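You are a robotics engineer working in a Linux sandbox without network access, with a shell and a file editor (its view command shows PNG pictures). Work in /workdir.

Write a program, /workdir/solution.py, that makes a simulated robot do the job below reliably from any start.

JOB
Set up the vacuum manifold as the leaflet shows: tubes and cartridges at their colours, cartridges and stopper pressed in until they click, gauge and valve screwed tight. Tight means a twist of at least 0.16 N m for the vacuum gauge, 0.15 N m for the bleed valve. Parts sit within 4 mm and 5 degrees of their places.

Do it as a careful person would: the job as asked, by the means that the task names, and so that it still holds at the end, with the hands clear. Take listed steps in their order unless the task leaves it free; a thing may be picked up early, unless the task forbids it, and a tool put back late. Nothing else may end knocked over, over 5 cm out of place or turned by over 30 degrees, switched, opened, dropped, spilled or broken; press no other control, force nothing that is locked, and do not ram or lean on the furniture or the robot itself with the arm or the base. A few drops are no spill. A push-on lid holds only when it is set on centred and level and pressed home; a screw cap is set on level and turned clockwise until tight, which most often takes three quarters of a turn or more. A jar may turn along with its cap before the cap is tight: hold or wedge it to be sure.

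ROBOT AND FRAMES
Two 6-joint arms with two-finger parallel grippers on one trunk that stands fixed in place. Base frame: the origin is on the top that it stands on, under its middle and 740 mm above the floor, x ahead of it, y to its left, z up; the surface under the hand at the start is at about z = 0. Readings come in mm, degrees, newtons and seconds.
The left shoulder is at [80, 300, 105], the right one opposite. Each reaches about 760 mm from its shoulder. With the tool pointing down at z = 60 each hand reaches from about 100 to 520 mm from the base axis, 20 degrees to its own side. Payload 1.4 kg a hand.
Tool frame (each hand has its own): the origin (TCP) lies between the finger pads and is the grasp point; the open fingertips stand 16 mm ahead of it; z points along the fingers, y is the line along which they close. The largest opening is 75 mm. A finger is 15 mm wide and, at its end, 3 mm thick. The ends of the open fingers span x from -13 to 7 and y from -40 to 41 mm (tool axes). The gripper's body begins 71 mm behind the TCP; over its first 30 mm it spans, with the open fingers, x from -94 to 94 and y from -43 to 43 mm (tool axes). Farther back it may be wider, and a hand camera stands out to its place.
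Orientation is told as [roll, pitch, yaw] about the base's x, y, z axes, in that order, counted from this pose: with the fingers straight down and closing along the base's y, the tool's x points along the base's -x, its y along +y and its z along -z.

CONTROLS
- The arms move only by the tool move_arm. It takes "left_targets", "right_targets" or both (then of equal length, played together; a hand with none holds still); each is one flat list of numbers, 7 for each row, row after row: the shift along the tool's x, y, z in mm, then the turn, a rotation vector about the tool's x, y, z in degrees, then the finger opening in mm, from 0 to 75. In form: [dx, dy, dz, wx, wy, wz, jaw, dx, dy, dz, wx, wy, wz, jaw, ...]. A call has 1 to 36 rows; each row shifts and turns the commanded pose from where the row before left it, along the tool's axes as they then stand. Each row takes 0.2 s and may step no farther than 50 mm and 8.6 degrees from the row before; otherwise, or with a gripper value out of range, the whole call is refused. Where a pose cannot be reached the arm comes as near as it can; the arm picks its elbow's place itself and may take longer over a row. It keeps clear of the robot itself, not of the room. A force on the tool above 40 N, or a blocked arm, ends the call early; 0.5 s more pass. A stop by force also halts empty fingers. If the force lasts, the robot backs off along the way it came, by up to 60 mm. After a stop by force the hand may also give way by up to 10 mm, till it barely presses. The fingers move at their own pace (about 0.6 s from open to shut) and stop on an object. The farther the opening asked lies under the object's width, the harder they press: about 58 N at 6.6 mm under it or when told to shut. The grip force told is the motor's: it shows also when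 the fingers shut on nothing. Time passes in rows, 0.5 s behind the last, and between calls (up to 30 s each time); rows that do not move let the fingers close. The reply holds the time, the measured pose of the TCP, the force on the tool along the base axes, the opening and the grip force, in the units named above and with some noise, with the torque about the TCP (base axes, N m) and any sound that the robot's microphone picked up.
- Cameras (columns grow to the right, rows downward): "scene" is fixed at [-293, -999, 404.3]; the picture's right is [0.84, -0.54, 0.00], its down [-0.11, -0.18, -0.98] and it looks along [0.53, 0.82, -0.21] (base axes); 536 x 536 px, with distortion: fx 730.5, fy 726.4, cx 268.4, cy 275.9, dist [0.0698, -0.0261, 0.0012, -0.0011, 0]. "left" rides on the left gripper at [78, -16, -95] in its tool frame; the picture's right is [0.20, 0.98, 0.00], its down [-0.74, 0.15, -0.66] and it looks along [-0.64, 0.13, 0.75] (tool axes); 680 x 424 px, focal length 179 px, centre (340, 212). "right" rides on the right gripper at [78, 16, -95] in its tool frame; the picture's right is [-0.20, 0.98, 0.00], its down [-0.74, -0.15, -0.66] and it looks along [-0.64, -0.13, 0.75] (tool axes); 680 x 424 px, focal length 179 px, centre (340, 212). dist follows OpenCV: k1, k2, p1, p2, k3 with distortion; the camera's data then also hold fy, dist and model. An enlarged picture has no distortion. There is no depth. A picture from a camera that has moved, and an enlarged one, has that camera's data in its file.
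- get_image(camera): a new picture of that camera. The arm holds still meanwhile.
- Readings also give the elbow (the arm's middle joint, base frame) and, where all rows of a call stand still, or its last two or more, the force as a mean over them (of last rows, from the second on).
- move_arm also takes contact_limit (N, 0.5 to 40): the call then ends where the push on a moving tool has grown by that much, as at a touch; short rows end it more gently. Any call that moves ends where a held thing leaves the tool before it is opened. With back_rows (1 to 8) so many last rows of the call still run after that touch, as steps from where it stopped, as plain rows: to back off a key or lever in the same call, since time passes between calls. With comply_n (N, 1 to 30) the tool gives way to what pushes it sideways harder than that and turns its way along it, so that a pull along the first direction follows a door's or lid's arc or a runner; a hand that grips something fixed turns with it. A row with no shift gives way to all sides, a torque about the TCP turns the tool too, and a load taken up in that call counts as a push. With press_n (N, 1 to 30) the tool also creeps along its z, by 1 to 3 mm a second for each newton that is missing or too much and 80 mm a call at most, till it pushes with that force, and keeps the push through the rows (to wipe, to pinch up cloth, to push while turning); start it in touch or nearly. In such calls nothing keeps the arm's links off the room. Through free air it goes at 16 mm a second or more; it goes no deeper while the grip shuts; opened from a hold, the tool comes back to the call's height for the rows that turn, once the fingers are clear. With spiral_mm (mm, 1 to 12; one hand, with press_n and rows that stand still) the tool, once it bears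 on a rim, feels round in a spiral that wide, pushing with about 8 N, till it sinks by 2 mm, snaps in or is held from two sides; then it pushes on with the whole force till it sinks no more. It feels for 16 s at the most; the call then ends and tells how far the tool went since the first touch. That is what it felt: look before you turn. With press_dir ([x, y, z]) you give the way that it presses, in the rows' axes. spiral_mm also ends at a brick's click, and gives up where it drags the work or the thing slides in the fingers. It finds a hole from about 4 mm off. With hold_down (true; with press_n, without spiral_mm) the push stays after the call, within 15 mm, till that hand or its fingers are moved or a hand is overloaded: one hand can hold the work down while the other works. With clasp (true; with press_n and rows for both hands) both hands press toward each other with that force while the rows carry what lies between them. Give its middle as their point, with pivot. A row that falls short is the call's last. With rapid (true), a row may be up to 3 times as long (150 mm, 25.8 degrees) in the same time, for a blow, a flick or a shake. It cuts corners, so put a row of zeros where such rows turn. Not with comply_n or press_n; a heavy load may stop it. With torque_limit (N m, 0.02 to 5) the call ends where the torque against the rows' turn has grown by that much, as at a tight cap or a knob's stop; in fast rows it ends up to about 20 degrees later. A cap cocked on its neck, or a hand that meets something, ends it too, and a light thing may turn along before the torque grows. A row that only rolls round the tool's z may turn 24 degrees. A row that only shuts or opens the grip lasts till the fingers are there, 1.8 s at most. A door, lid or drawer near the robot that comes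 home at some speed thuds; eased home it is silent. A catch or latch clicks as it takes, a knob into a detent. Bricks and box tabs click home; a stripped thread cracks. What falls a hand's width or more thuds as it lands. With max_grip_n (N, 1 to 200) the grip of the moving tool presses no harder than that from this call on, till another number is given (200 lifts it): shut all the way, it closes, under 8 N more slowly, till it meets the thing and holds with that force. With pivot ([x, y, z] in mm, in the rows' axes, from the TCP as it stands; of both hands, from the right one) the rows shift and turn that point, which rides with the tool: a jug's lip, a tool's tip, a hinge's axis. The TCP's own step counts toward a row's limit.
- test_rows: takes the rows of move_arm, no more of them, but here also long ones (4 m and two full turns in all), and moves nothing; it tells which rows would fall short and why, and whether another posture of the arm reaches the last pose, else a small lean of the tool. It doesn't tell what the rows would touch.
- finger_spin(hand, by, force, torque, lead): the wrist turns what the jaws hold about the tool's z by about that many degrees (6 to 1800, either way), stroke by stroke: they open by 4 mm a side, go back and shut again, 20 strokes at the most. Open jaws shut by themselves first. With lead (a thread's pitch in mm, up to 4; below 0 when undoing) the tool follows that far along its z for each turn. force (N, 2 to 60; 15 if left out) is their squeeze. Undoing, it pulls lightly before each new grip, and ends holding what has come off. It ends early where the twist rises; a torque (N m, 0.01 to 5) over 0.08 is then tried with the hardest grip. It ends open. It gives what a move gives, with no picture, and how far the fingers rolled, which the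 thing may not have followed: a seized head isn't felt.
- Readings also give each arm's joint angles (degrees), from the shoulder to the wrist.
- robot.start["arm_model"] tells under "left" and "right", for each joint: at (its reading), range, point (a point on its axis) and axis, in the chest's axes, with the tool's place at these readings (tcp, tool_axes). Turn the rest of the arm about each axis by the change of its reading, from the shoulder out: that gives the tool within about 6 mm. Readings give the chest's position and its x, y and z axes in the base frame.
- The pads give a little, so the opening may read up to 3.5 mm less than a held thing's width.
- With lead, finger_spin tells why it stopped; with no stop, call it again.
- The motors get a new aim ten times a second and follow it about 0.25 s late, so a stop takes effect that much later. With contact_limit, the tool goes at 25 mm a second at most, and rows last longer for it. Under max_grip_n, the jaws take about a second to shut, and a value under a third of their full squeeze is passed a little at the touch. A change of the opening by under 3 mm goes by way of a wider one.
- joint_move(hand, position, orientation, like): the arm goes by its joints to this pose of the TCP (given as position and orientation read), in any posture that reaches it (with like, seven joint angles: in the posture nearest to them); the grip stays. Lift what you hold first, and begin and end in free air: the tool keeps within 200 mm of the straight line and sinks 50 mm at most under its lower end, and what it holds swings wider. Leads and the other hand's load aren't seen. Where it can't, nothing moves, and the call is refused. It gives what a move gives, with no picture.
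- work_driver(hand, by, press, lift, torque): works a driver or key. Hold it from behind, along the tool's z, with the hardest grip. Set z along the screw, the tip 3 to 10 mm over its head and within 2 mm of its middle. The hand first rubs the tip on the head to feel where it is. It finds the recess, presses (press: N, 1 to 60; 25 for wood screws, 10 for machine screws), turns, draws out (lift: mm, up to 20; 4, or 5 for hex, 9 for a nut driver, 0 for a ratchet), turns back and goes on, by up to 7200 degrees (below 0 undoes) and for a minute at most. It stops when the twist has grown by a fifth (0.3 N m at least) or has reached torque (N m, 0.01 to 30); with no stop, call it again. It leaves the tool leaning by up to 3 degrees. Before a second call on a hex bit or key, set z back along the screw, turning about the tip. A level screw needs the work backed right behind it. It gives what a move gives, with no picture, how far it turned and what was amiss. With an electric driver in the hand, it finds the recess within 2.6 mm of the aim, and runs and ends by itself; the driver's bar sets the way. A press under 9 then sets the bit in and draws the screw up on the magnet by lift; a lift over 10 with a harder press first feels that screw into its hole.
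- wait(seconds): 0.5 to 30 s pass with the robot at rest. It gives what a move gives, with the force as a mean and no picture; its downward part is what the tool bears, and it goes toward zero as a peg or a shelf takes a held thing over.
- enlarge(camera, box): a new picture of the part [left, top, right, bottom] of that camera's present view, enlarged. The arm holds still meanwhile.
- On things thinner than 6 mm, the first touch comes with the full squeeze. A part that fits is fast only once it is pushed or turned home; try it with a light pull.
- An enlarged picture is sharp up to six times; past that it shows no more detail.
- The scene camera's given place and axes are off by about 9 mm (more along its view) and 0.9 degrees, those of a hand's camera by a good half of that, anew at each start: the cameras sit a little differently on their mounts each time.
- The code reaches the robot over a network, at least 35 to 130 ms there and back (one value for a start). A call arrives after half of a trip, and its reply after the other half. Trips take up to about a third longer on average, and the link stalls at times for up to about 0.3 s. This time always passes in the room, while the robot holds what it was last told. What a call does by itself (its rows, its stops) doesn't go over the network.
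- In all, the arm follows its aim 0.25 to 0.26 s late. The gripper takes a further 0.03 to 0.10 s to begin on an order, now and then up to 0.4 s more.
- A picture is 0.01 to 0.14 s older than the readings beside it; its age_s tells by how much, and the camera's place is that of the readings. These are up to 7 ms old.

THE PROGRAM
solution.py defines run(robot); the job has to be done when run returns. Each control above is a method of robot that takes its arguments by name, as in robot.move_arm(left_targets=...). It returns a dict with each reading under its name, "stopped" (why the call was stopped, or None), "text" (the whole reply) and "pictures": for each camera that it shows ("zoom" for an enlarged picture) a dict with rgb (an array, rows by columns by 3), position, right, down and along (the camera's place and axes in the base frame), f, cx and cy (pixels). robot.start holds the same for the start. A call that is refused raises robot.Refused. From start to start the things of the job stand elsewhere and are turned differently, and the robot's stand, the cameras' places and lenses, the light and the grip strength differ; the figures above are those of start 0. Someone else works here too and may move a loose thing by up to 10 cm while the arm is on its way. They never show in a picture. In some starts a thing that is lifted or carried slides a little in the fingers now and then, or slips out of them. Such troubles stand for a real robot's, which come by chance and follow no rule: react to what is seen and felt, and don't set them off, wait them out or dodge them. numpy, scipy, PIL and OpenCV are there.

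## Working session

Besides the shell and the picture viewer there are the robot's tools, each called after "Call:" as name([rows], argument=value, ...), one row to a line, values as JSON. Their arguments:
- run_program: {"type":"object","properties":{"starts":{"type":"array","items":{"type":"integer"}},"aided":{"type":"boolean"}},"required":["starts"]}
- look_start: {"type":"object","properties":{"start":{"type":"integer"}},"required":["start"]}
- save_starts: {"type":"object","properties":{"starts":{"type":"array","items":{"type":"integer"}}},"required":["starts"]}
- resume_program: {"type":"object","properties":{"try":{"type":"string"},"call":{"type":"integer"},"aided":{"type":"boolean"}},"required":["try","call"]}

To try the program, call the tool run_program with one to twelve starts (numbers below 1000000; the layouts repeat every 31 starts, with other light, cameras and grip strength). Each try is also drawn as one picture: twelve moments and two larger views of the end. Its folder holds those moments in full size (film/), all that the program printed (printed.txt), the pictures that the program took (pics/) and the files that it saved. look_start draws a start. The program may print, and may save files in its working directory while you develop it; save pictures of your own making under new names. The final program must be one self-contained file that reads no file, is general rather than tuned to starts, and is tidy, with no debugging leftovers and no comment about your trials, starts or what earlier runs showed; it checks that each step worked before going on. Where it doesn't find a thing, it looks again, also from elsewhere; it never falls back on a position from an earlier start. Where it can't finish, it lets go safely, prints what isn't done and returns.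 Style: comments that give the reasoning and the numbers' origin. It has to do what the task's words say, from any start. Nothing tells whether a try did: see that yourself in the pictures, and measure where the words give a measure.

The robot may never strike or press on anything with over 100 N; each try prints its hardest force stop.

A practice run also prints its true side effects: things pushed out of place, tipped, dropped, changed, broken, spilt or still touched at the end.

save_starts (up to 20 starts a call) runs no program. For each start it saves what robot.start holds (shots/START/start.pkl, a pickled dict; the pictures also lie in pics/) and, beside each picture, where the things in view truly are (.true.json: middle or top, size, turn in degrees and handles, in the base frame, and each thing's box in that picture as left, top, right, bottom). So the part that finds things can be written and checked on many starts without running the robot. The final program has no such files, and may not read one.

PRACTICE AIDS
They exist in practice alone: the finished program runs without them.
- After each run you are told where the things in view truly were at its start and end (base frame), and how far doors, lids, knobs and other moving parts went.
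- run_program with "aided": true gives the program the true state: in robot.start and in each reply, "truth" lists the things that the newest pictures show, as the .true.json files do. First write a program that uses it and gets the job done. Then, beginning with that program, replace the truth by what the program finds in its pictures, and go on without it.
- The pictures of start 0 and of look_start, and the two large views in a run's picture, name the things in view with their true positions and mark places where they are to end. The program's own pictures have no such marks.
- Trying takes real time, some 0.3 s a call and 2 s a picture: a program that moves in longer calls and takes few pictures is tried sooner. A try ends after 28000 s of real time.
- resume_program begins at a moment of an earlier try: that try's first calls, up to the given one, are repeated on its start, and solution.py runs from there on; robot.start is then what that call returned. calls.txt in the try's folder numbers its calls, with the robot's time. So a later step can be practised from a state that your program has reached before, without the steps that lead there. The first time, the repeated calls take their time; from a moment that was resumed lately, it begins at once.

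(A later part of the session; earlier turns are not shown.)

```bash
cd /workdir; cat src/h_plan.py; cat src/e_room.py
```

```text
# ---------------------------------------------------------------------------------------------
# Choosing grips, and places to set a thing down where no single grip serves both ends

STANDOFF = 40.0  # the fingers come and go along their own axis from so far
LIFT = 14.0  # a thing is lifted so far clear of where it rested
ANY_SPIN = np.arange(0, 360, 10)


class Grip:
    """A way to hold a thing: its pose in the tool frame.

    The fingers close on the point at; slant is the angle between them and the thing's downward
    axis, positive with its tip on the camera's side. The point lies ahead of the TCP by ahead or,
    for a thing that lies on the table, so that the fingertips pass its axis by bite.
    """

    def __init__(self, at, width, slant, cost, spin=0, ahead=None, bite=None, gap=4.5):
        if bite is not None:
            sine, cosine = abs(math.sin(math.radians(slant))), abs(math.cos(math.radians(slant)))
            ahead = (16 * sine + 6 * cosine - bite) / sine
        self.point, self.lying = vec(1, 0, ahead), bite is not None
        self.pose = slide(self.point) @ turn(Y, slant + 180) @ turn(Z, spin) @ slide(-vec(*at))
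        self.width, self.opening, self.slant, self.cost = width, min(75.0, width + 2 * gap), slant, cost
        self.tool, self.way = inv(self.pose), Z  # the tool as the thing has it, and along what the fingers come and go

    def at(self, pose):
        """The same grip with the thing at a measured pose."""
        grip = copy.copy(self)
        grip.pose = pose
        return grip


class Grab(Grip):
    """A makeshift hold on a thing in a tight spot, only good for taking it to an open place.

    The fingers straddle it at any angle; as they close, they turn it into line with the pads.
    """

    def __init__(self, rest, tool, centre, opening, way, endwise):
        super().__init__((0, 0, 0), 0, 0, 0, ahead=12)
        self.opening, self.way, self.tool = opening, way, inv(rest) @ tool
        axis = rest[:3, 2]
        swing = EYE if endwise else turn(Z, wrap(2 * (heading(tool[:3, 1]) + 90 - heading(axis))) / 2, centre)
        self.pose = inv(tool) @ slide(0, 0, -1) @ swing @ rest


def grips_for(kind):
    """Steep grips cost least, since with them the camera looks down on the work."""
    def standing(z, width, slants, ahead=6, cost=0.0, spin=0):
        return [Grip((0, 0, z), width, a, cost + abs(a) / 40, spin, ahead) for a in slants]

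    def lying(z, width, height):
        return [Grip((0, 0, z), width, a, 1.0, bite=min(height - 1.8, 10))
                for a in (62, 68, 75, 83, 92, 103, 115, 127, 138, -42, -50, -60, -70, -80, -92, -105, -117)]

    steep = np.arange(-30, 53, 7.5)
    if kind == "rack":
        return [Grip((0, 14, 90), 17.3, a, abs(a) / 40, spin, ahead=4, gap=8)
                for a in (-15, 0, 10, 20, 30, 40, 50) for spin in range(0, 360, 15)]
    if kind == "lid":  # across its fin or, less firmly, by the fin's ends
        return [Grip((0, 15, 31 + 2 * (a > 53)), 50.6 if spin % 180 else 13, a, abs(a) / 40 + (spin % 180 > 0), spin,
                     ahead=11 if a > 53 else 6, gap=9) for a in (*steep, 56, 58, 60) for spin in (0, 90, 180, 270)]
    if kind == "tube":
        return standing(90, 15.8, steep, 8) + lying(84, 15.8, 8)
    if kind == "cartridge":  # by its flange, or by the barrel with the fingers clear of the flange
        return standing(75, 20.8, steep, 8) + lying(38, 15.5, 8.5)
    if kind == "stopcock":  # by the ends of its cross barrel
        return standing(33, 22, steep, 8) + lying(30, 22, 6.5)
    if kind == "stopper":
        return standing(32, 14.8, steep, 8) + lying(30, 14.8, 7.4)
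    if kind == "valve":
        return standing(34, 25.8, steep) + lying(33.5, 25.8, 12.9)
    return standing(42, 42, steep) + lying(42, 42, 21) + standing(42, 42, range(128, 233, 13), 9, -3)


GRIPS = {kind: grips_for(kind) for kind in ("rack", "lid", "tube", "cartridge", "stopcock", "stopper", "valve", "gauge")}
# To turn a standing stopcock: by the ends of its cross barrel, or across its body.
TWIST_GRIPS = [Grip((0, 0, z), width, a, abs(a) / 40, spin + half, ahead=8) for z, width, spin in ((33, 22, 0), (38, 13, 90))
               for half in (0, 180) for a in (-15, 0, 10, 20, 30, 40, 50)]


class Place:
    """Where a thing rests or could rest: in a seat, so deep. It may as well be spun about its axis by any of spins."""

    def __init__(self, pose, seat=None, depth=0.0, spins=(0,), cost=0.0, final=False):
        self.pose, self.seat, self.depth, self.spins = pose, seat, depth, np.array(spins)
        self.cost, self.final = cost, final

    def poses(self):
        return self.pose @ turn(Z, self.spins)


def resting(thing, pose, seat=None, depth=0.0, cost=0.0):
    """The place with the spins that make no difference to a grip. A stopcock rolls into line between the pads."""
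    spins = {"rack": (0,), "lid": (0,), "stopcock": (0, 180)}.get(thing.kind, ANY_SPIN)
    if abs(pose[2, 2]) < 0.9:  # counted from straight above
        pose = pose @ turn(Z, heading(pose[2, :2]))
        spins = np.add.outer((0, 180), (0, -8, 8, -16, 16, -25, 25)).ravel() if abs(pose[2, 2]) < 0.3 else ANY_SPIN
    return Place(pose, seat, depth, spins, cost)


def stages(tools, depth, ways=Z):
    """The poses that the hand goes through at a place: at it, drawn back, lifted."""
    return np.stack([tools, tools @ slide(-STANDOFF * ways), slide(0, 0, depth + LIFT) @ tools,
                     tools @ slide(-STANDOFF / 2 * ways), slide(0, 0, (depth + LIFT) / 2) @ tools])


def rate(arm, thing, place, grips, careful=True):
    """Cost of each grip at a place, with each spin; infinite where the arm cannot take it."""
    tools = place.poses() @ inv(np.array([g.pose for g in grips]))[:, None]
    ways = np.broadcast_to(np.array([g.way for g in grips])[:, None], tools.shape[:2] + (3,))
    costs = np.full(tools.shape[:2], np.inf)
    allowed = (tools[..., 2, 2] < 0.1) & np.array([[place.seat is None or not isinstance(g, Grab)] for g in grips])
    if allowed.any():
        spare = margin(inverse(arm.side, stages(tools[allowed], place.depth, ways[allowed])[:3 if careful else 1])).min(0)
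        costs[allowed] = np.where(spare > 3, np.maximum(16 - spare, 0) / 8, np.inf) + 4 * tools[allowed][:, 2, 1] ** 2
    for opening in {g.opening for g in grips} if careful else ():
        some = np.isfinite(costs) & (vec(*[g.opening for g in grips]) == opening)[:, None]
        costs[some] += np.where(arm.lowest(tools[some], opening) > 0.3, 0, np.inf)
        some &= np.isfinite(costs)
        if some.any():
            gaps = arm.clearance(stages(tools[some], place.depth, ways[some]).reshape(-1, 4, 4), opening,
                                 ignore=(thing,), alone=True).reshape(5, -1).min(0)
            costs[some] += np.where(gaps > 1.2, np.maximum(8 - gaps, 0) ** 2 / 12, np.inf)
    # Held at a flat angle over a hole, a thing would have the camera below the hole's rim.
    slants = vec(*[g.slant for g in grips])
    flat = np.interp(slants, (-95, -62, 55, 62, 68, 75), (14, 0, 0, 3, 8, 25))
    extra = vec(*[g.cost / 2 for g in grips]) + flat * (place.seat is not None and place.seat.kind != "tank")
    if place.final and thing.kind in ("cartridge", "gauge", "valve"):  # the wrist gives way to a push from the side
        extra += np.clip(abs(slants) - 38, 0, 30) / 4 + 5 * (vec(*[g.lying for g in grips]) > 0)
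    if place.final and thing.kind in THREADS:  # long strokes save time
        extra += 24 / np.maximum(np.isfinite(costs).sum(1), 1) - 2
    return costs + place.cost + extra[:, None]


def rate_grabs(arm, thing, r):
    """Rates ways to get a slim thing between the fingers, each given by a column of eight numbers in -1..1.

    Returns their costs, above 25 where a limit is broken, and a function that makes the grab of a column.
    """
    rest, length, skin = resting(thing, thing.pose).pose, thing.model.length, shell(thing.model, 3)
    tools = turn(Z, 180 * r[0]) @ turn(X, 40 * r[1]) @ turn(Y, 66 * r[2]) @ TOOL_DOWN
    stations = length / 2 + (length / 2 - 3) * r[3]
    centres = put(rest, np.outer(stations, Z))
    tools[:, :3, 3] = centres - tools[:, :3, :3] @ (1, 0, 12)
    across = tools[:, :3, 1]
    down = unit(across * across[:, 2:] - Z)  # in the plane of the pads
    zs, backs, _ = np.array(FINGER[::-1], float).T

    def bites():
        """How far the fingertips reach down past the thing's axis."""
        return ((put(tools, [(7, 0, 16), (-5, 0, 16)]) - centres[:, None]) * down[:, None]).sum(-1).max(1)

    tools = slide(down * (6.5 + 4 * r[4] - bites())[:, None]) @ tools
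    for _ in range(2):  # as wide as what lies between the pads, as deep as the table allows
        x, y, z = np.moveaxis(put(inv(tools) @ rest, skin), -1, 0)
        inside = (z < 18) & (x < 9) & (x > np.interp(z, zs, backs) - 2)
        lo, hi = np.where(inside, y, 99).min(1), np.where(inside, y, -99).max(1)
        openings, aside = np.clip(2 * np.ceil((hi - lo) / 2 + 3 + 2 * r[5]), 4, 76), 3.5 * r[7] * abs(r[7])
        tools = tools @ slide(np.outer((lo + hi) / 2 + aside, Y))
        for opening in np.unique(openings):
            some = openings == opening
            rise = np.maximum(0.6 - arm.lowest(tools[some], opening), 0)
            tools[some] = slide(down[some] * (rise / down[some, 2])[:, None]) @ tools[some]
    # A fingertip that comes down on the thing's flank, by 2 mm at most, pushes it away from a wall.
    play = (openings - hi + lo) / 2 - abs(aside)
    # A thing slides into line if both pads meet its sides; it can also be taken by its two ends.
    skew = np.degrees(np.arcsin(np.minimum(abs(across @ rest[:3, 2]), 0.999)))
    short = (7 + 6 * np.sin(np.radians(skew))) / np.cos(np.radians(skew)) - np.minimum(stations, length - stations)
    sidewise, endwise = (skew / 35) ** 2 + np.maximum(short, 0) / 3, 2 + ((90 - skew) / 10) ** 2
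    costs = (np.minimum(sidewise, endwise) + np.maximum(4.5 - bites(), 0) ** 2 / 2 + 4 * across[:, 2] ** 2
             + np.maximum(4.5 - play, 0) ** 2 / 7)
    # Fingers that point along the thing could not lay it down.
    costs += np.maximum(np.degrees(np.arcsin(abs(tools[:, :3, 2] @ rest[:3, 2]) * 0.999)) - 40, 0) ** 2 / 60
    ways = unit(Z + np.clip(1 + 3 * r[6], 0, 3)[:, None] ** 2 * (down[:, None] @ tools[:, :3, :3])[:, 0])
    poses = stages(tools, 0, ways)
    spare = margin(inverse(arm.side, poses[:3])).min(0)
    costs += np.clip(12 - spare, 0, 12) / 6
    broken = np.maximum([(1.5 - spare) / 2, 2 - bites(), -2 - play, lo - hi, openings - 75], 0).sum(0)
    hopeful = (costs < 20) & (broken < 3)
    for opening in np.unique(openings[hopeful]):
        some = hopeful & (openings == opening)
        gaps = arm.clearance(poses[:, some].reshape(-1, 4, 4), opening, ignore=(thing,), alone=True).reshape(5, -1)
        costs[some] += (np.clip(7 - gaps, 0, 8) ** 2).mean(0) / 8
        broken[some] += np.maximum(vec(-0.5, 3, 2, 0, 0)[:, None] - gaps, 0).max(0)
    costs += 25 * (broken > 0) + 2 * broken + 100 * ~hopeful
    return costs, lambda k: Grab(rest, tools[k], centres[k], openings[k], ways[k], endwise[k] < sidewise[k])


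def grabs(arm, thing):
    """The best grabs, from random ones that are varied less and less: [(cost, grab)]."""
    r = arm.random.uniform(-1, 1, (8, 3000))
    for spread in (0.25, 0.15, 0.08, 0.04, 0):
        costs, make = rate_grabs(arm, thing, r)
        best = np.argsort(costs)[:20]
        if not spread or costs.min() > 125:
            return [(costs[k], make(k)) for k in best[::4] if costs[k] < 25]
        r = np.repeat(r[:, best], 20, 1)
        r += arm.random.normal(size=r.shape) * spread * vec(0.3, 1, 0.6, 1, 2, 2, 2, 2)[:, None] * (np.arange(400) % 20 > 0)
        r[1:] = np.clip(r[1:], -1, 1)


def arcs(arm, thing, pose, grips):
    """For each grip on a standing thing: its cost, and the least and the greatest angle to which it can turn it."""
    costs = rate(arm, thing, Place(pose, thing.seat, -LIFT, np.arange(-180, 181, 5)), grips)
    back, forth = (5 * np.cumprod(np.isfinite(half), 1).sum(1) - 5 for half in (costs[:, 36::-1], costs[:, 36:]))
    return list(zip(costs[:, 36], -back, forth))


def stopovers(thing, room, holes, random):
    """Free holes, and places on the bare table with room around them."""
    places = [resting(thing, pose, seat, depth) for seat, pose, depth in holes if room.vacant(pose, thing)]
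    rests = [EYE] if thing.kind in LANDMARKS else [slide(-thing.model.length / 2, 0, 0) @ thing.model.rests[0]]
    spots = np.c_[random.uniform((150, -450), (520, 850), (2500, 2)), np.zeros(2500)]
    spots[:800] = (thing.pose[:3, 3] + random.normal(size=(800, 3)) * 40) * (1, 1, 0)
    spots = spots[norm(np.maximum(abs(spots) - (60, 100, 0), 0), axis=1) > 110]  # close to the trunk the arms are cramped
    poses = slide(spots) @ turn(Z, random.uniform(0, 360, len(spots))) @ rests[0]
    points = shell(thing.model)
    points = points[put(rests[0], points)[:, 2] < 25][::2]
    world = (put(poses, points) * (1, 1, 0) + 9 * Z).reshape(-1, 3)
    gaps = room.distance(world, np.zeros(len(world)), (thing,), TRUNK + FEET, table=False).reshape(len(poses), -1).min(1)
    roomy = np.flatnonzero(gaps > (9 if thing.kind in LANDMARKS else 22))
    # A round part may roll once it is laid down, so a hole is better for it.
    return places + [resting(thing, poses[k], cost=1.5 + max(0, 20 - gaps[k]) / 10 + 3 * (thing.kind == "tube"))
                     for k in random.permutation(roomy)[:200]]


def plan(arms, thing, goals, find_stopovers, tries=0):
    """The cheapest chain of carries to one of the goals, with so many tries to find a grab as a first one.

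    Returns (cost, arm, grip, tool pose, next place).
    """
    places = [resting(thing, thing.pose, thing.seat, thing.depth)] + goals
    makeshifts = [sorted((g for _ in range(tries) for g in grabs(arm, thing)), key=lambda g: g[0])[:8] for arm in arms]
    options = [(arm, grip) for arm, found in zip(arms, makeshifts) for grip in GRIPS[thing.kind] + [g for _, g in found]]

    def rated(place, careful):
        return np.concatenate([rate(arm, thing, place, [g for a, g in options if a is arm], careful) for arm in arms])

    tables = [rated(place, True) for place in places]
    for k, (arm, grip) in enumerate(options):
        if isinstance(grip, Grab):
            tables[0][k] = 3 + next(cost for found in makeshifts for cost, grab in found if grab is grip)
        # What went wrong is better not done the same way again.
        tables[0][k] += 2.5 * sum(arm.side == side and grip.width == tried.width and abs(grip.slant - tried.slant) < 12
                                  for side, tried in thing.tried)
    costs, checked = np.array([t.min(1) for t in tables]), set(range(len(places)))
    ends = slice(1, len(places))
    if (costs[0] + costs[ends]).min() > 6.5 and np.isfinite(costs[0]).any():
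        places += find_stopovers()
        costs = np.array([*costs, *(rated(place, False).min(1) for place in places[len(costs):])])
    while True:
        # Backward from the goals: what the rest costs with each grip in hand, then from each place.
        rest, nexts = np.full(len(places), np.inf), []
        rest[ends] = 0
        for _ in range(3):
            onward = (costs + rest[:, None]).min(0)
            grip = (costs + onward).argmin(1)
            nexts.insert(0, (grip, (costs + rest[:, None]).argmin(0)[grip]))
            total = (costs + onward).min(1)
            rest = total + 3.0  # each further carry is a further chance to fail
            rest[ends] = 0
        if not np.isfinite(total[0]):
            return np.inf, None, None, None, None
        chain = [0]
        for _, place in nexts:
            if not 0 < chain[-1] < ends.stop:
                chain.append(place[chain[-1]])
        if set(chain) <= checked:
            break
        for k in set(chain) - checked:
            costs[k] = rated(places[k], True).min(1)
            checked.add(k)
    first = nexts[0][0][0]
    arm, grip = options[first]
    tool = places[0].poses()[tables[0][first].argmin()] @ grip.tool
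    say("plan", thing.name, round(total[0], 1), "hops", len(chain) - 1, arm.name, "slant", grip.slant, "w", grip.width, grip.opening, "first", round(costs[0][first], 1))  #dbg
    DEV["cost"] = total[0], costs[0][first], len(chain) - 1  #dbg
    return total[0], arm, grip, tool, places[chain[1]]
# ---------------------------------------------------------------------------------------------
# What is in the way, and paths around it

FAR = 40.0  # clearances beyond this are not told apart
CELL = 6.0  # of the map of the table
GRID = np.stack(np.meshgrid(np.arange(-120, 850, CELL), np.arange(-900, 1250, CELL), indexing="ij"), -1)
LEVELS = vec(0, 10, 20, 32, 45, 60, 80, 100, 130, 165, 200, 240, 280, 330)

# The arm as balls (link, centre, radius); link 6 is the tool.
ARM_BALLS = ([(1, (0, 0, z), 36) for z in (110, 160, 210)] + [(2, (0, 0, 0), 44), (2, (40, 0, 50), 40)]
             + [(2, (x, 0, 60), 31) for x in (90, 130, 170, 210)] + [(3, (0, 0, 0), 38), (3, (70, 0, 40), 40)])
HAND_BALLS = ([((x, y, z), 15) for x in (-82, -56, -30, -5) for y in (-29, 0, 29) for z in (-69, -88)]
              + [((-44, 0, z), 33) for z in (-115, -142, -170)])


class Thing:
    def __init__(self, kind, model, pose, colour=None):
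        self.kind, self.model, self.pose, self.colour = kind, model, pose, colour
        self.name = f"{colour} {kind}" if colour else kind
        self.landmark = None  # its number in the calibration, while it stands still
        self.seat = None  # the thing in which it stands, and how deep
        self.depth = 0.0
        self.done = False
        self.fresh = False  # it has just been seen from a good side
        self.tried = []  # (arm, grip) of the tries that went wrong

    @property
    def middle(self):
        return put(self.pose, (0, 0, getattr(self.model, "length", 0) / 2))

    def bulk(self):
        return [(self.pose @ place, half, radius) for place, half, radius in self.model.bulk]


def shell(model, step=20):
    """Points all over a model, in rings at most step apart."""
    points = []
    for place, half, radius in model.bulk:
        if radius:
            a = np.arange(8) * np.pi / 4
            around = np.c_[np.cos(a), np.sin(a)] * radius
        else:
            xs, ys = (np.linspace(-h, h, 2 + int(h / 11)) for h in half[:2])
            around = [(x, y) for x in xs for y in ys if abs(x) == half[0] or abs(y) == half[1]]
        points.append(put(place, [(x, y, z) for x, y in around
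                                  for z in np.linspace(-half[2], half[2], 2 + int(2 * half[2] / step))]))
    return np.vstack(points)


def hand_balls(side, opening):
    """The hand as points with radii, in the tool frame; the fingers are sampled finely."""
    zs, backs, thicks = np.array(FINGER[::-1], float).T
    balls = list(HAND_BALLS)
    for z, s in itertools.product((16, 10, 3, -5, -14, -22, -30, -38, -52), (1, -1)):
        back, thick = np.interp(z, zs, backs), np.interp(z, zs, thicks)
        for x in np.linspace(7, back, min(6, 2 + int((7 - back) / 9))):
            balls += [((x, s * (opening / 2 + y), z), 0) for y in ((0, thick) if x in (7, back) else (thick,))]
    lens = vec(81, -16.5 * side, -106)
    balls += [(lens, 19)] + [(lens + t * (vec(-10, 0, -120) - lens), 10) for t in (0.3, 0.55, 0.8)]
    return np.array([b[0] for b in balls], float), np.array([b[1] for b in balls], float)


def arm_bulk(side, q, opening, berth=0):
    """An arm as an obstacle, with so much more around its upper arm and elbow."""
    frames, half = links(side, q), 38 + berth
    boxes = [(1, (-half, -half, 70), (half, half, 262 + half)), (1, (-38, -38, -30), (38, 38, 70)),
             (2, (-40, -38, -40), (270, 38, 95)),
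             (3, (-35, -36, -36), (112, 36, 80)), (6, *PALM), (6, (-77, -33, -200), (-11, 33, -100)),
             (6, (-10, -16.5 * side - 16, -126), (98, -16.5 * side + 16, -90))]
    for s, ((z1, _, _), (z0, back, thick)) in itertools.product((1, -1), zip(FINGER, FINGER[1:])):
        y0, y1 = sorted((s * opening / 2, s * (opening / 2 + thick)))
        boxes.append((6, (back, y0, z0), (7, y1, z1)))
    return [(frames[k] @ slide((vec(*lo) + hi) / 2), (vec(*hi) - lo) / 2, 0.0) for k, lo, hi in boxes]


# The arms' columns and the camera mast between them.
TRUNK = [(slide(66, y, z), vec(*half), radius) for y in (300, -300)
         for z, half, radius in ((75, (48, 48, 75), 48.0), (100, (58, 56, 60), 25.0))]
TRUNK.append((slide(-10, 0, 300), vec(62, 62, 300), 62.0))
FEET = [(slide(59, y, 0), vec(38, 101, 5), 0.0) for y in (300, -300)]  # the plates that the columns stand on


def bulk_distance(points, radii, bulk, far=FAR):
    """Distance from each ball to the nearest of the rounded boxes; true up to half of far."""
    out = np.full(len(points), float(far))
    columns = np.ascontiguousarray(points.T)
    lo, hi, pad = columns.min(1), columns.max(1), far / 2 + radii.max()
    for place, half, radius in bulk:
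        middle, extent = place[:3, 3], abs(place[:3, :3]) @ half + pad
        if (middle + extent < lo).any() or (middle - extent > hi).any():
            continue
        near = np.flatnonzero(abs(columns[1] - middle[1]) < extent[1])
        near = near[(abs(columns[0, near] - middle[0]) < extent[0]) & (abs(columns[2, near] - middle[2]) < extent[2])]
        x, y, z = (abs((points[near] - middle) @ place[:3, :3]) - half + (radius, radius, 0)).T
        flat = np.hypot(np.maximum(x, 0), np.maximum(y, 0)) + np.minimum(np.maximum(x, y), 0) - radius
        gap = np.hypot(np.maximum(flat, 0), np.maximum(z, 0)) + np.minimum(np.maximum(flat, z), 0)
        out[near] = np.minimum(out[near], gap - radii[near])
    return out


def silhouette(shot, pieces, grow):
    """Mask of where convex pieces (corners in the base frame) appear in a picture."""
    mask = np.zeros(shot.rgb.shape[:2], "u1")
    for piece in pieces:
        local = put(inv(shot.cam), piece)
        front, behind = local[local[:, 2] > 15], local[local[:, 2] <= 15]
        if len(front):
            t = (front[:, None, 2:] - 15) / (front[:, None, 2:] - behind[:, 2:])
            cut = (front[:, None] + t * (behind - front[:, None])).reshape(-1, 3)
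            cv2.fillConvexPoly(mask, cv2.convexHull(np.rint(shot.pixels(np.vstack([front, cut]))).astype("i")), 1)
    return cv2.dilate(mask, np.ones((2 * grow + 1,) * 2, "u1")) > 0


class Room:
    """The known things, the walls, and a map of whatever else stands on the table."""

    def __init__(self):
        self.things = []
        self.floor = np.zeros(GRID.shape[:2], bool)  # where the bare table has been seen
        self.walls = self.clutter = None
        self.heights, self.board = np.zeros(GRID.shape[:2]), np.zeros(GRID.shape[:2], bool)

    def of_kind(self, kind, colour=None):
        return [t for t in self.things if t.kind == kind and colour in (None, t.colour)]

    def one(self, kind):
        return next(iter(self.of_kind(kind)), None)

    def vacant(self, pose, but=None):
        """Whether no small thing has its tip in the hole at that pose."""
        return all(t is but or not hasattr(t.model, "length") or norm(t.pose[:3, 3] - pose[:3, 3]) > 12 for t in self.things)

    def chart(self, shots):
        """Carves the map: a place is free if the table is seen through it from anywhere.

        It is taken if it shows something unknown in every picture that has it in view.
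        """
        cells = GRID.reshape(-1, 2)
        votes = np.zeros((3, len(LEVELS), len(cells)), "u1")
        known = [put(t.pose, p) for t in self.things if t.kind != "tank" for p in t.model.pieces]
        for shot in shots:
            shot.known = shot.known | silhouette(shot, known, int(2 + shot.f / 90))  # they may be gone by now
            state = np.where(shot.robot | shot.known, 0,
                             np.where(shot.mask("bare"), 1, 3 - shot.mask("table"))).astype("u1")
            back = inv(shot.cam).astype("f")
            flat = cells.astype("f") @ back[:3, :2].T + back[:3, 3]
            for k, z in enumerate(LEVELS):
                local = flat + z * back[:3, 2]
                uv = shot.pixels(local)
                seen = np.flatnonzero(shot.inside(uv) & (local[:, 2] > 20) & (local[:, 2] < 750)
                                      & (norm(local, axis=1) < 3.5 * (shot.cam[2, 3] - z)))
                votes[:, k, seen] += shot.sample(state, uv[seen]) == vec(1, 2, 3)[:, None]
            shot.cache.clear()
        free, uneven, foreign = votes.reshape((3, -1) + GRID.shape[:2])
        taken = uneven + foreign
        self.floor = ndimage.binary_opening((free[0] > 0) & (free[0] >= taken[0]), iterations=2)
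        # The walls lie beyond the table; behind its front edge, where the robot stands, is open air.
        home = [(-450, -440), (-450, 440), (430, -440), (430, 440)]
        self.walls = hull(np.vstack([cv2.convexHull(GRID[self.floor].astype("f"))[:, 0], home]))
        solid = (free == 0) & (taken > 0)
        solid[0] = (taken[0] > free[0]) & (GRID[..., 0] > 130)
        # Of a shiny cup only the mouth differs from the table: what is under such a place counts as taken.
        patches = ndimage.label(ndimage.binary_opening(((free + uneven == 0) & (foreign > 1))[6], np.ones((3, 3))))[0]
        mouths = (np.bincount(patches.ravel()) < 90)[patches]
        solid[:7] |= ndimage.binary_dilation(mouths, iterations=2) & ndimage.binary_dilation(solid[0], iterations=4)
        solid[4:] |= (free[4:] == 0) & solid[3]
        # What is seen from one side only seems to reach up to the camera; near the arms that would pen them in.
        solid[8:] &= (taken[8:] > 3) | (GRID[..., 0] > 480)
        self.heights = np.r_[0, LEVELS[1:], 400][np.cumprod(solid, 0).sum(0)]
        self.heights = ndimage.grey_opening(self.heights, 2)
        if self.one("tank") is not None:
            self.lean_board(self.one("tank").pose[:2, 3])
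        self.fill_clutter()

    def lean_board(self, tank):
        """Seen from the front, the leaflet's board behind the tank carves like a wall. It leans back by 30 degrees."""
        x, y = GRID[:, :1, 0], GRID[0, :, 1]
        foot = np.where((self.heights > 130) & (x > tank[0] + 60), x, 999).min(0)
        middle = abs(y - tank[1]).argmin()
        runs = ndimage.label((foot < foot[middle] + 50) & (abs(y - tank[1]) < 300))[0]
        slope = 15 + np.maximum(x - ndimage.minimum_filter1d(foot, 15) + CELL, 0) / math.tan(math.radians(26))
        self.board = (runs == runs[middle]) & (x >= foot) & (self.heights > 100)
        self.heights = np.where(self.board, np.minimum(self.heights, slope), self.heights)

    def fill_clutter(self):
        """Distance to the clutter from each voxel. What is low and next to a known thing is only its shadow."""
        points = np.c_[GRID.reshape(-1, 2), np.full(GRID[..., 0].size, 6.0)]
        for thing in self.things:
            gap = bulk_distance(points, np.zeros(len(points)), thing.bulk(), 80).reshape(self.heights.shape)
            reach, low = (20, 25) if hasattr(thing.model, "length") else (32, 170)
            self.heights[(gap < 9) | ((gap < reach) & (self.heights < low))] = 0
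        empty = np.arange(CELL / 2, 400, CELL) > self.heights[..., None]
        self.clutter = np.minimum(np.stack([ndimage.distance_transform_edt(e) * CELL if not e.all() else e * 99.0
                                            for e in np.moveaxis(empty, 2, 0)], 2), 99).astype("f")
        for k in range(1, self.clutter.shape[2]):
            self.clutter[..., k] = np.minimum(self.clutter[..., k], self.clutter[..., k - 1] + 0.8 * CELL)

    def open_at(self, point):
        """Whether a point is over the table and not inside tall clutter."""
        cell = np.clip(np.rint((point[:2] - GRID[0, 0]) / CELL).astype(int), 0, vec(*GRID.shape[:2]).astype(int) - 1)
        return ((self.walls[:, :2] @ point[:2] + self.walls[:, 2]).max() < 0 and self.heights[tuple(cell)] < 100
                and not self.board[tuple(cell)])

    def distance(self, points, radii, ignore=(), extra=(), table=True):
        """Clearance of each ball. The fingers may come close to the flat table, so it counts as 7 mm farther."""
        bulk = [b for t in self.things if t not in ignore for b in t.bulk()] + list(extra)
        out = np.minimum(bulk_distance(points, radii, bulk), points[:, 2] - radii + 7 if table else FAR)
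        if self.walls is not None:
            index = np.rint((points - (*GRID[0, 0], CELL / 2)) / CELL).astype(int)
            gap = self.clutter[tuple(np.clip(index, 0, np.array(self.clutter.shape) - 1).T)] - CELL / 2
            out = np.minimum(out, gap - radii)
            outer = np.flatnonzero((abs(points[:, 1]) > 350) | (points[:, 0] > 350))
            gap = -(points[outer, :2] @ self.walls[:, :2].T + self.walls[:, 2]).max(1)
            out[outer] = np.minimum(out[outer], gap - radii[outer])
        return out
```

```bash
cd /workdir; sed -n 1,420p src/g_find.py
```

```text
# ---------------------------------------------------------------------------------------------
# Finding things

LANDMARKS = {"lid": lid_model(), "rack": rack_model(), "stand": stand_model(), "block": block_model(),
             "tank": tank_model()}
# What the job needs besides: (kind, colour) -> model, count.
PARTS = {**{("tube", c): (tube_model(c), 1) for c in COLOURS},
         **{("cartridge", c): (cartridge_model(c), 1) for c in COLOURS},
         ("gauge", None): (gauge_model(), 1), ("valve", None): (valve_model(), 1),
         ("stopcock", None): (stopcock_model(), 5), ("stopper", None): (stopper_model(), 1)}
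# Postures from which a hand looks over the table: drawn in and high, the wrist turned to one side
# or the other so that the camera looks down. Those turned farthest toward a wall come last.
LOOKOUTS = {1: [(-17, -25, 86, 82, 58, 104), (6, -17, 76, 79, 152, -102), (41, -30, 107, 83, 141, -106),
                (30, -20, 92, 82, 54, 95), (-45, -36, 95, 82, 57, 106), (-30, -22, 92, 81, 140, -104),
                (-75, -25, 102, 80, 56, 104)],
            -1: [(-3, -10, 89, 82, 51, 80), (20, -26, 100, 82, 141, -104), (46, -29, 115, 82, 131, -108),
                 (30, -20, 92, 82, 54, 95), (-25, -22, 92, 81, 140, -104), (-56, -23, 96, 83, 56, 107)]}
TOPS = {"block": BLOCK_TOP, "stand": STAND_TOP, "lid": LID_TOP, "rack": RACK_TOP}
TILES = [(0, 0, 360, 224), (320, 0, 680, 224), (0, 200, 360, 424), (320, 200, 680, 424)]


def bounds(model, pose):
    points = np.vstack(model.pieces)
    return put(pose, corners(points.min(0), points.max(0)))


def poses_from_marks(model, shot, z=0.0):
    """Upright poses at the height z at which most of the model's row of marks meets patches of their paint."""
    spots = np.array([spot for spot, _ in model.marks], float)
    paints = [[paint] if paint else COLOURS for _, paint in model.marks]
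    patches = {}
    for paint in {p for options in paints for p in options}:
        uv, area = shot.blobs(paint, 3)
        points = shot.on_plane(uv, z + spots[0, 2])
        size = area * (put(inv(shot.cam), points)[:, 2] / shot.f) ** 2
        keep = (size < (70 if paint == "black" else 700)) & (norm(points - shot.cam[:3, 3], axis=1) < 900)
        patches[paint] = points[keep & ~shot.sample(shot.robot, uv)][:80]
    found = [np.vstack([patches[p] for p in options]) for options in paints]
    poses = []
    for i, j in itertools.permutations(range(len(spots)), 2):
        span = spots[j, 0] - spots[i, 0]
        if span > 60:
            ratio = norm(found[j] - found[i][:, None], axis=2) / span
            for a, b in np.argwhere(abs(ratio - 1) < 0.09):
                a, b = found[i][a], found[j][b]
                pose = slide((a + b) / 2) @ turn(Z, heading(b - a)) @ slide(-(spots[i] + spots[j]) / 2)
                misses = vec(*[norm(f - p, axis=1).min(initial=99) for f, p in zip(found, put(pose, spots))])
                if (misses < 9).sum() >= 4:
                    poses.append((np.minimum(misses, 12).sum(), pose))
    distinct = []
    for _, pose in sorted(poses, key=lambda p: p[0]):
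        if all(max(distance(pose, other)) > 15 for other in distinct):
            distinct.append(pose)
    return distinct[:4]


def fit_landmark(model, shot, pose, slack):
    """Fit of a large thing that may be slack mm from where it is expected."""
    scale = shot.f / norm(pose[:3, 3] - shot.cam[:3, 3])
    spread = sigmas(12, 12, 12, 2, 2, 3)
    starts = [pose]
    if slack > 3:
        towards = unit(shot.cam[:3, 3] - pose[:3, 3])
        guesses = [slide(towards * d * slack) @ pose @ turn(Z, a) for d in (0, -0.6, 0.6) for a in (0, -2.5, 2.5)]
        starts = [p for _, p in sorted((shifted(model, shot, g, slack * scale, 3) for g in guesses),
                                       key=lambda t: -t[0])[:3]]
    fit = max((refine(model, [shot], start, start, spread) for start in starts), key=lambda f: f.good)
    if model.contour and fit.count:  # a faint contour is about three times less sure than a sharp edge
        fit.information = fit.information / 9
    return fit


def rest_axes(model, pose):
    """Frame at a lying part's middle, with x along it and z up."""
    middle, axis = put(pose, (0, 0, model.length / 2)), pose[:3, 2]
    return slide(middle) @ turn(Z, heading(axis) if abs(axis[2]) < 0.9 else 0)


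def scale_at(shot, pose):
    """Pixels to the mm."""
    return shot.f / max(put(inv(shot.cam), pose[:3, 3])[2], 50)


def spun(model, rest, place_at, count):
    """A part at rest, turned all round its patch; place_at tells where that is if it is at a given height."""
    spot = put(rest, (0, 0, model.patch[1]))
    yaws = np.linspace(0, 360, max(1, round(count * norm(rest[:2, 2]))), endpoint=False)
    return slide(place_at(spot[2])) @ turn(Z, yaws) @ slide(-spot) @ rest


def ranged(model, first, second, pose):
    """(score, pose) after the shift along the first picture's sight line that best suits the second."""
    score, moved = shifted(model, second, pose, 12 * scale_at(second, pose), 3)
    ray, other = (unit(pose[:3, 3] - shot.cam[:3, 3]) for shot in (first, second))
    across = ray - (ray @ other) * other
    return score, slide(ray * ((moved - pose)[:3, 3] @ across) / (across @ across + 0.01)) @ pose


def paints_shown(model, shot, pose):
    return float(paint_score(model, shot, pose)) if model.paints else 0.65  # a middling share


def fit_part(model, shot, guesses, slack, loose=1.0, seated=False):
    """Best fit among the guesses of a slim part at rest, with the share of its paints that show."""
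    tries = sorted((shifted(model, shot, g, slack * scale_at(shot, g)) + (g,) for g in guesses), key=lambda t: -t[0])
    fits = []
    for _, start, guess in tries[:3]:
        middle, eye = put(start, (0, 0, model.length / 2)), shot.cam[:3, 3]
        rise = put(guess, (0, 0, model.length / 2))[2] - middle[2]
        standing = abs(guess[2, 2]) > 0.9
        if not standing or eye[2] - middle[2] > 0.6 * norm(eye - middle):  # back to its height, along the sight line
            start = slide((eye - middle) * rise / (eye - middle)[2]) @ start
        spread = sigmas(5, 5, 0.7 * loose, 0.7, 0.7, 10) if standing else sigmas(5, 5, 0.7 * loose, 5, 0.7 * loose, 8)
        prior, axes = start, rest_axes(model, start)
        if seated:  # its hole fixes it better than one picture does
            prior, axes, spread = guess, slide(guess[:3, 3]), sigmas(0.5, 0.5, 1, 0.6, 0.6, 10)
        fit = refine(model, [shot], start, prior, spread, axes, (10, 8, 6, 4, 3, 2, 2))
        fit.paint = paints_shown(model, shot, fit.pose)
        fits.append(fit)
    return max(fits, key=lambda f: f.good + 0.5 * f.paint)


def lever_evidence(model, shot, pose):
    """Above zero if a stopcock's lever shows where this pose has it, below if it should show and does not."""
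    spots = put(pose, LEVER)
    seen = shot.sees(spots) & ~hidden(LEVER, put(inv(pose), shot.cam[:3, 3]), model.solids[:5], -0.5)
    return (shot.sample(shot.mask("orange"), shot.project(spots)) - 0.35)[seen].sum()


def convincing(fit, seated=False, expected=False):
    """Less is asked of a fit in a hole, where it had little freedom to meet edges by chance, and of one where
    the thing was known to be: there its paints may be in the shade."""
    good = fit.good + 0.12 * seated
    if expected:
        return fit.count > 30 and good > 0.55 and good + 0.5 * fit.paint > 0.8
    return fit.count > 30 and good > 0.55 and fit.paint > 0.5 - 0.3 * (good > 0.85) and good + 0.5 * fit.paint > 1.03


class Finder:
    """Keeps the room's things up to date from the hands' pictures."""

    def __init__(self, arms, room, calibration):
        self.arms, self.room, self.calibration = arms, room, calibration
        self.overview = []  # the wide pictures that the map is made from

    # Large things

    def register(self, thing, z):
        thing.landmark = self.calibration.landmark(thing.pose, z)
        thing.pose = self.calibration.places[thing.landmark]

    def recalibrate(self, shots=()):
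        """Solves anew. Whatever stands in a landmark moves along with it."""
        errors = self.calibration.solve()
        for thing in self.room.things:
            if thing.landmark is not None:
                self.relocate(thing, self.calibration.places[thing.landmark])
        for shot in shots:
            shot.cam = self.calibration.camera(shot.side, shot.q, shot.read)
        return errors

    def relocate(self, thing, pose):
        motion, thing.pose = pose @ inv(thing.pose), pose
        for other in self.room.things:
            if other.seat is thing and other.landmark is None:
                self.relocate(other, motion @ other.pose)

    def screen(self, shot, *subjects):
        """Lets all things but the subjects hide what is behind them in a picture."""
        back, middle = inv(shot.cam), vec(0, 0, 0)
        for thing in self.room.things:
            uv = shot.project(bounds(thing.model, thing.pose))
            if thing not in subjects and (uv.max(0) > 0).all() and (uv.min(0) < shot.size).all():
                shot.screens += [planes @ inv(back @ thing.pose) for planes in thing.model.solids
                                 if (planes @ (*put(inv(back @ thing.pose), middle), 1)).max() > 2]
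        return shot

    def in_view(self, arm, points):
        """The share of the points that the hand's camera has in view, past its own fingers."""
        uv, ahead = arm.pixels(points)
        screens = [hull(piece) for piece in hand_pieces(arm.width)]
        return (ahead & (uv > 0).all(1) & (uv < (680, 424)).all(1)
                & ~hidden(put(inv(arm.tool), points), arm.eye[:3, 3], screens, -1.0)).mean()

    def sight(self, arm, thing, slack):
        """Fits a large thing in a new picture. Returns the picture and the fit, or None."""
        if (arm.tool @ arm.eye)[2, 3] < thing.pose[2, 3] + TOPS.get(thing.kind, 0) + 25:  # its top is seen edge-on
            return None
        shot = self.screen(arm.zoom(bounds(thing.model, thing.pose), slack + 4), thing)
        fit = fit_landmark(thing.model, shot, thing.pose, slack)
        self.show(thing.name, thing.model, shot, fit)  #dbg
        # Locked on to the wrong hole of a row, a fit reaches 0.5. A glimpse of one end has to fit all but fully.
        if fit.count > 0.25 * sum(map(len, thing.model.points)):
            return (shot, fit) if fit.good > (0.6 if thing.kind in ("stand", "tank") else 0.68) else None
        return (shot, fit) if fit.count > 70 and fit.good > 0.85 and slack <= 6 else None

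    def acquaint(self, things, reach=700):
        """Lets each arm see the large things within its reach from two sides.

        Only things that both have seen tie the arms together; untied, they disagree by up to 4 cm.
        """
        for arm in self.arms:
            near = [t for t in things if t.landmark is not None and norm(t.pose[:3, 3] - arm_base(arm.side)) < reach]
            for thing in sorted(near, key=lambda t: norm(t.pose[:3, 3] - arm_base(arm.side))):
                def views():
                    return [put(thing.pose, inv(seen)[:3, 3]) for side, _, _, number, seen, _ in self.calibration.sightings
                            if side == arm.side and number == thing.landmark]

                before = views()
                with contextlib.suppress(Trouble):
                    while len(views()) < 2 and len(before) < 3:
                        arm.other.stand_aside()
                        self.look_at(arm, put(thing.pose, np.vstack(thing.model.points)[::16]), 260, before)
                        before.append((arm.tool @ arm.eye)[:3, 3])
                        seen = self.sight(arm, thing, 12 if views() or thing.kind == "tank" else 45)
                        if seen:
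                            self.calibration.add(seen[0], thing.landmark, seen[1])
                            say("   tie", arm.name, thing.name, seen[1].pose[:3, 3] - thing.pose[:3, 3], self.recalibrate()[-1].round(1))  #dbg
                            self.recalibrate()

    def spot_landmarks(self, arm, shots):
        """Measures the known large things in view, and seeks by their marks those that are missing or moved."""
        for kind, model in LANDMARKS.items():
            thing, seen = self.room.one(kind), None
            if thing is not None:
                if (norm(thing.pose[:2, 3] - arm.tool[:2, 3]) > 560
                        or self.in_view(arm, put(thing.pose, np.vstack(model.points)[::9])) < 0.55):
                    continue
                sightings = sum(s[0] == arm.side for s in self.calibration.sightings)
                seen = self.sight(arm, thing, 28 if sightings < 3 else 14)
            if not seen and kind != "tank" and (thing is None or thing.seat is None):
                thing = thing or Thing(kind, model, EYE)
                seen = self.sight_by_marks(arm, thing, shots)
                if seen:
                    self.room.things += [thing] * (thing not in self.room.things)
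                    self.register(thing, 0.0)
            if seen and thing.landmark is not None:
                self.calibration.add(seen[0], thing.landmark, seen[1])
                self.recalibrate(shots)

    def sight_by_marks(self, arm, thing, shots):
        """Takes a large thing to where its marks show on the table, if a closer picture bears that out."""
        before = thing.pose
        rough = [fit_landmark(thing.model, shot, pose, 10) for shot in shots for pose in poses_from_marks(thing.model, shot)]
        for fit in sorted((f for f in rough if f.good > 0.6), key=lambda f: -f.good)[:2]:
            self.relocate(thing, levelled(fit.pose, fit.pose[2, 3]))
            seen = self.sight(arm, thing, 12)
            if seen and seen[1].pose[2, 2] > 0.99 and abs(seen[1].pose[2, 3]) < 28:
                self.relocate(thing, levelled(seen[1].pose, 0))
                return seen
        self.relocate(thing, before)
        return None

    def tank_guesses(self, shots):
        """Places where the pictures agree on a rectangle of faint edges at the height of the tank's rim."""
        step = 2.5
        grid = np.stack(np.meshgrid(np.arange(100, 620, step), np.arange(-500, 900, step), [TANK_TOP],
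                                    indexing="ij"), -1)[:, :, 0]
        points = grid.reshape(-1, 3)
        total, views = np.zeros((2, len(points))), np.zeros(len(points))
        known = [put(t.pose, p) for t in self.room.things for p in t.model.pieces]
        for shot in shots:
            uv = shot.project(points)
            seen = np.flatnonzero(shot.inside(uv, 3) & (put(inv(shot.cam), points)[:, 2] > 20)
                                  & (norm(points - shot.cam[:3, 3], axis=1) < 2.4 * (shot.cam[2, 3] - TANK_TOP)))
            seen = seen[~shot.sample(shot.robot | silhouette(shot, known, 3), uv[seen])]
            maps, (u, v) = shot.edge_maps("rgb", 1, 0.022), np.rint(uv[seen]).astype(int).T
            for k, axis in enumerate((X, Y)):
                along = shot.project(points[seen] + axis) - uv[seen]
                direction = np.rint(np.arctan2(-along[:, 0], along[:, 1]) * 8 / np.pi).astype(int) % 8
                total[k, seen] += maps[direction, v, u]
            views[seen] += 1
            shot.cache.clear()
        evidence = (total / (views + 1)).reshape((2,) + grid.shape[:2]).astype("f")
        # The table shows through the tank.
        floor = self.room.floor[tuple(np.rint((grid[..., :2] - GRID[0, 0]) / CELL).astype(int).T)].T
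        floor = cv2.blur(floor.astype("f"), (80, 32)) > 0.6
        guesses = []
        for yaw in range(-114, -65, 2):
            score = 0
            for k, (a, b) in enumerate((((111, 0, 0), (0, 40, 0)), ((0, 51, 0), (100, 0, 0)))):
                for s in (1, -1):
                    spots = put(turn(Z, yaw), s * vec(*a) + np.linspace(-1, 1, 30)[:, None] * b)
                    kernel = np.zeros((101, 101), "f")
                    np.add.at(kernel, tuple((np.rint(spots[:, :2] / step).astype(int) + 50).T), 1 / 30)
                    score = score + np.sqrt(np.maximum(cv2.filter2D(evidence[k], -1, kernel,
                                                                    borderType=cv2.BORDER_CONSTANT), 0))
            guesses.append(((score * floor).max(), upright(*points[(score * floor).argmax(), :2], 0, yaw)))
        return [pose for _, pose in sorted(guesses, key=lambda g: -g[0])]

    def find_tank(self):
        model, tried = LANDMARKS["tank"], []
        for guess in self.tank_guesses(self.overview):
            if len(tried) == 3 or any(distance(guess, other)[0] < 15 for other in tried):
                continue
            tried.append(guess)
            arm, shots = min(self.arms, key=lambda a: abs(guess[1, 3] - arm_base(a.side)[1])), []
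            for _ in range(3):
                with contextlib.suppress(Trouble):
                    self.look_at(arm, put(guess, np.vstack(model.points)[::16]), 300, [s.cam[:3, 3] for s in shots])
                    shots.append(self.screen(arm.zoom(bounds(model, guess), 10)))
                    self.spot_landmarks(arm, [])
            if len(shots) < 2:
                continue
            self.recalibrate(shots)
            fit = refine(model, shots, guess, guess, sigmas(6, 6, 0.5, 0.1, 0.1, 3), reaches=(12, 9, 6, 4, 3, 2, 2))
            fits = [fit_landmark(model, shot, fit.pose, 0) for shot in shots]
            for shot, single in zip(shots, fits):  #dbg
                self.show("tank", model, shot, single)  #dbg
            if np.median([f.good for f in fits]) > 0.65:
                tank = Thing("tank", model, fit.pose)
                self.room.things.append(tank)
                self.register(tank, 0.0)
                for shot, single in zip(shots, fits):
                    self.calibration.add(shot, tank.landmark, single)
                self.recalibrate()
                return

    # Looking around

    def look_at(self, arm, points, reach, avoid=(), along=-Z):
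        """Takes the camera to about reach mm from the points, with them in view, away from earlier places."""
        middle = points.mean(0)
        r = arm.random.uniform(-1, 1, (6, 4000))
        rays = unit(np.c_[r[0], r[1], -0.45 - 0.6 * abs(r[2])])
        aims = unit(np.c_[1.0 * r[3], -0.68 + 0.33 * r[4], np.ones(4000)])  # above the fingers in the picture
        spins = Rotation.from_rotvec(rays * np.pi * r[5, :, None]) * Rotation.from_rotvec(
            unit(np.cross(aims, rays)) * np.radians(angle_between(aims, rays))[:, None])
        ranges = reach * arm.random.uniform(0.8, 2.2, 4000)
        cameras = frame(spins.as_matrix(), middle - rays * ranges[:, None])
        q = inverse(arm.side, cameras @ inv(arm.eye))
        score = -ranges / reach - angle_between(rays, along) / 35 - norm((q - arm.q) * JOINT_REACH, axis=1) / 2000
        for place in avoid:
            score += np.minimum(angle_between(place - middle, -rays), 35) / 25
        tools, order = cameras @ inv(arm.eye), np.flatnonzero(margin(q) > 6)
        order = order[arm.lowest(tools[order], arm.width, arm.load) > OVERHEAD + 12]
        order = order[np.argsort(-score[order])][:150]
        if len(order):
            order = order[arm.clearance(tools[order], arm.width, arm.load) > ROOMY + 5]
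        screens = [hull(put(inv(arm.eye), piece)) for piece in hand_pieces(arm.width)]
        solids = [planes @ inv(t.pose) for t in self.room.things if t.landmark is not None for planes in t.model.solids]
        for k in order[:40]:
            local = put(inv(cameras[k]), points)
            seen = (abs(local[:, :2]) < local[:, 2:] * (1.8, 1.12)).all(1) & ~hidden(local, np.zeros(3), screens, -3.0)
            score[k] += 5 * (seen & ~hidden(points, cameras[k, :3, 3], solids, 2.0)).mean()
        for k in sorted(order[:40], key=lambda k: -score[k])[:3]:
            try:
                return arm.travel(q[k])
            except Trouble:
                continue
        raise Trouble("no place to look from")

    def scan(self, arm):
        """Takes a wide picture for the map, and enlarged ones of where it shows the table. Returns these."""
        wide = arm.picture()
        wide.robot = arm.robot_mask(wide)
        bare = wide.mask("table") & ~wide.robot
        shots = [arm.picture(box) for box in TILES if bare[box[1]:box[3], box[0]:box[2]].mean() > 0.06]
        for shot in shots:
            shot.robot = arm.robot_mask(shot)
        self.spot_landmarks(arm, [wide] + shots)
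        self.overview = self.overview[:13] + (self.overview[13:] + [wide])[-10:]
        for shot in [wide] + shots:
            shot.cache.clear()
        return shots

    def survey(self):
        """Looks over the table from the lookouts. Returns the enlarged pictures."""
        tiles = []
        for number in range(max(map(len, LOOKOUTS.values()))):
            for arm in self.arms:
                for q in np.array(LOOKOUTS[arm.side][number:number + 1], float):
                    if arm.clearance(forward(arm.side, q[None]), 0)[0] > ROOMY:
                        with contextlib.suppress(Trouble):
                            arm.jaw = 0.0
                            arm.travel(q)
                            tiles += self.scan(arm)
            if number >= 1 and self.calibration.sightings:
                self.recalibrate(self.overview + tiles)
                self.room.chart(self.overview)
        return tiles

    def sweep(self):
        """Looks down on one part of the table after the other, from new sides. Returns the enlarged pictures."""
        tiles = []
        for y, x in itertools.product((600, 350, 100, -150, -400), (200, 450)):
            arm, points = self.nearest_arm(vec(x, y, 0)), (x, y, 0) + corners((-110, -110, 0), (110, 110, 1))
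            if self.room.open_at(vec(x, y, 0)) or abs(y) < 500:
                with contextlib.suppress(Trouble):
                    arm.jaw = 0.0
                    self.look_at(arm, points, 300, [s.cam[:3, 3] for s in self.overview[13:]][-2:])
                    tiles += self.scan(arm)
        return tiles

    # Small things

    def missing(self):
        return [key for key, (_, count) in PARTS.items() if len(self.room.of_kind(*key)) < count]

    def holes(self, kind):
        """Where parts of a kind can stand before they are used: (fixture, pose, depth)."""
        stand, block = self.room.one("stand"), self.room.one("block")
        if kind in ("tube", "cartridge"):
            return [(stand, stand.pose @ slide(x, 24 if kind == "tube" else -24, STAND_FLOOR), STAND_TOP - STAND_FLOOR)
                    for x in STAND_HOLES] if stand else []
        if block is None:
            return []
        if kind in POCKETS:
            return [(block, block.pose @ slide(*POCKETS[kind], BLOCK_TOP - 10), 10.0)]
        return [(block, block.pose @ slide(x, y, BLOCK_TOP - 19), 19.0) for (x, y, _), _ in block.model.marks]

    def sockets(self, kind, colour):
        """Where a part belongs: (fixture, pose, depth)."""
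        fixture = self.room.one("rack" if kind == "tube" else "lid")
        if fixture is None:
            return []
        x = PORTS[COLOURS.index(colour)] if colour else None
        if kind == "tube":
            holes = [((x, PORT_Y, RACK_FLOOR), TANK_TOP - IN_TANK["rack"] - RACK_FLOOR - 8)]
        elif kind in THREADS:
```

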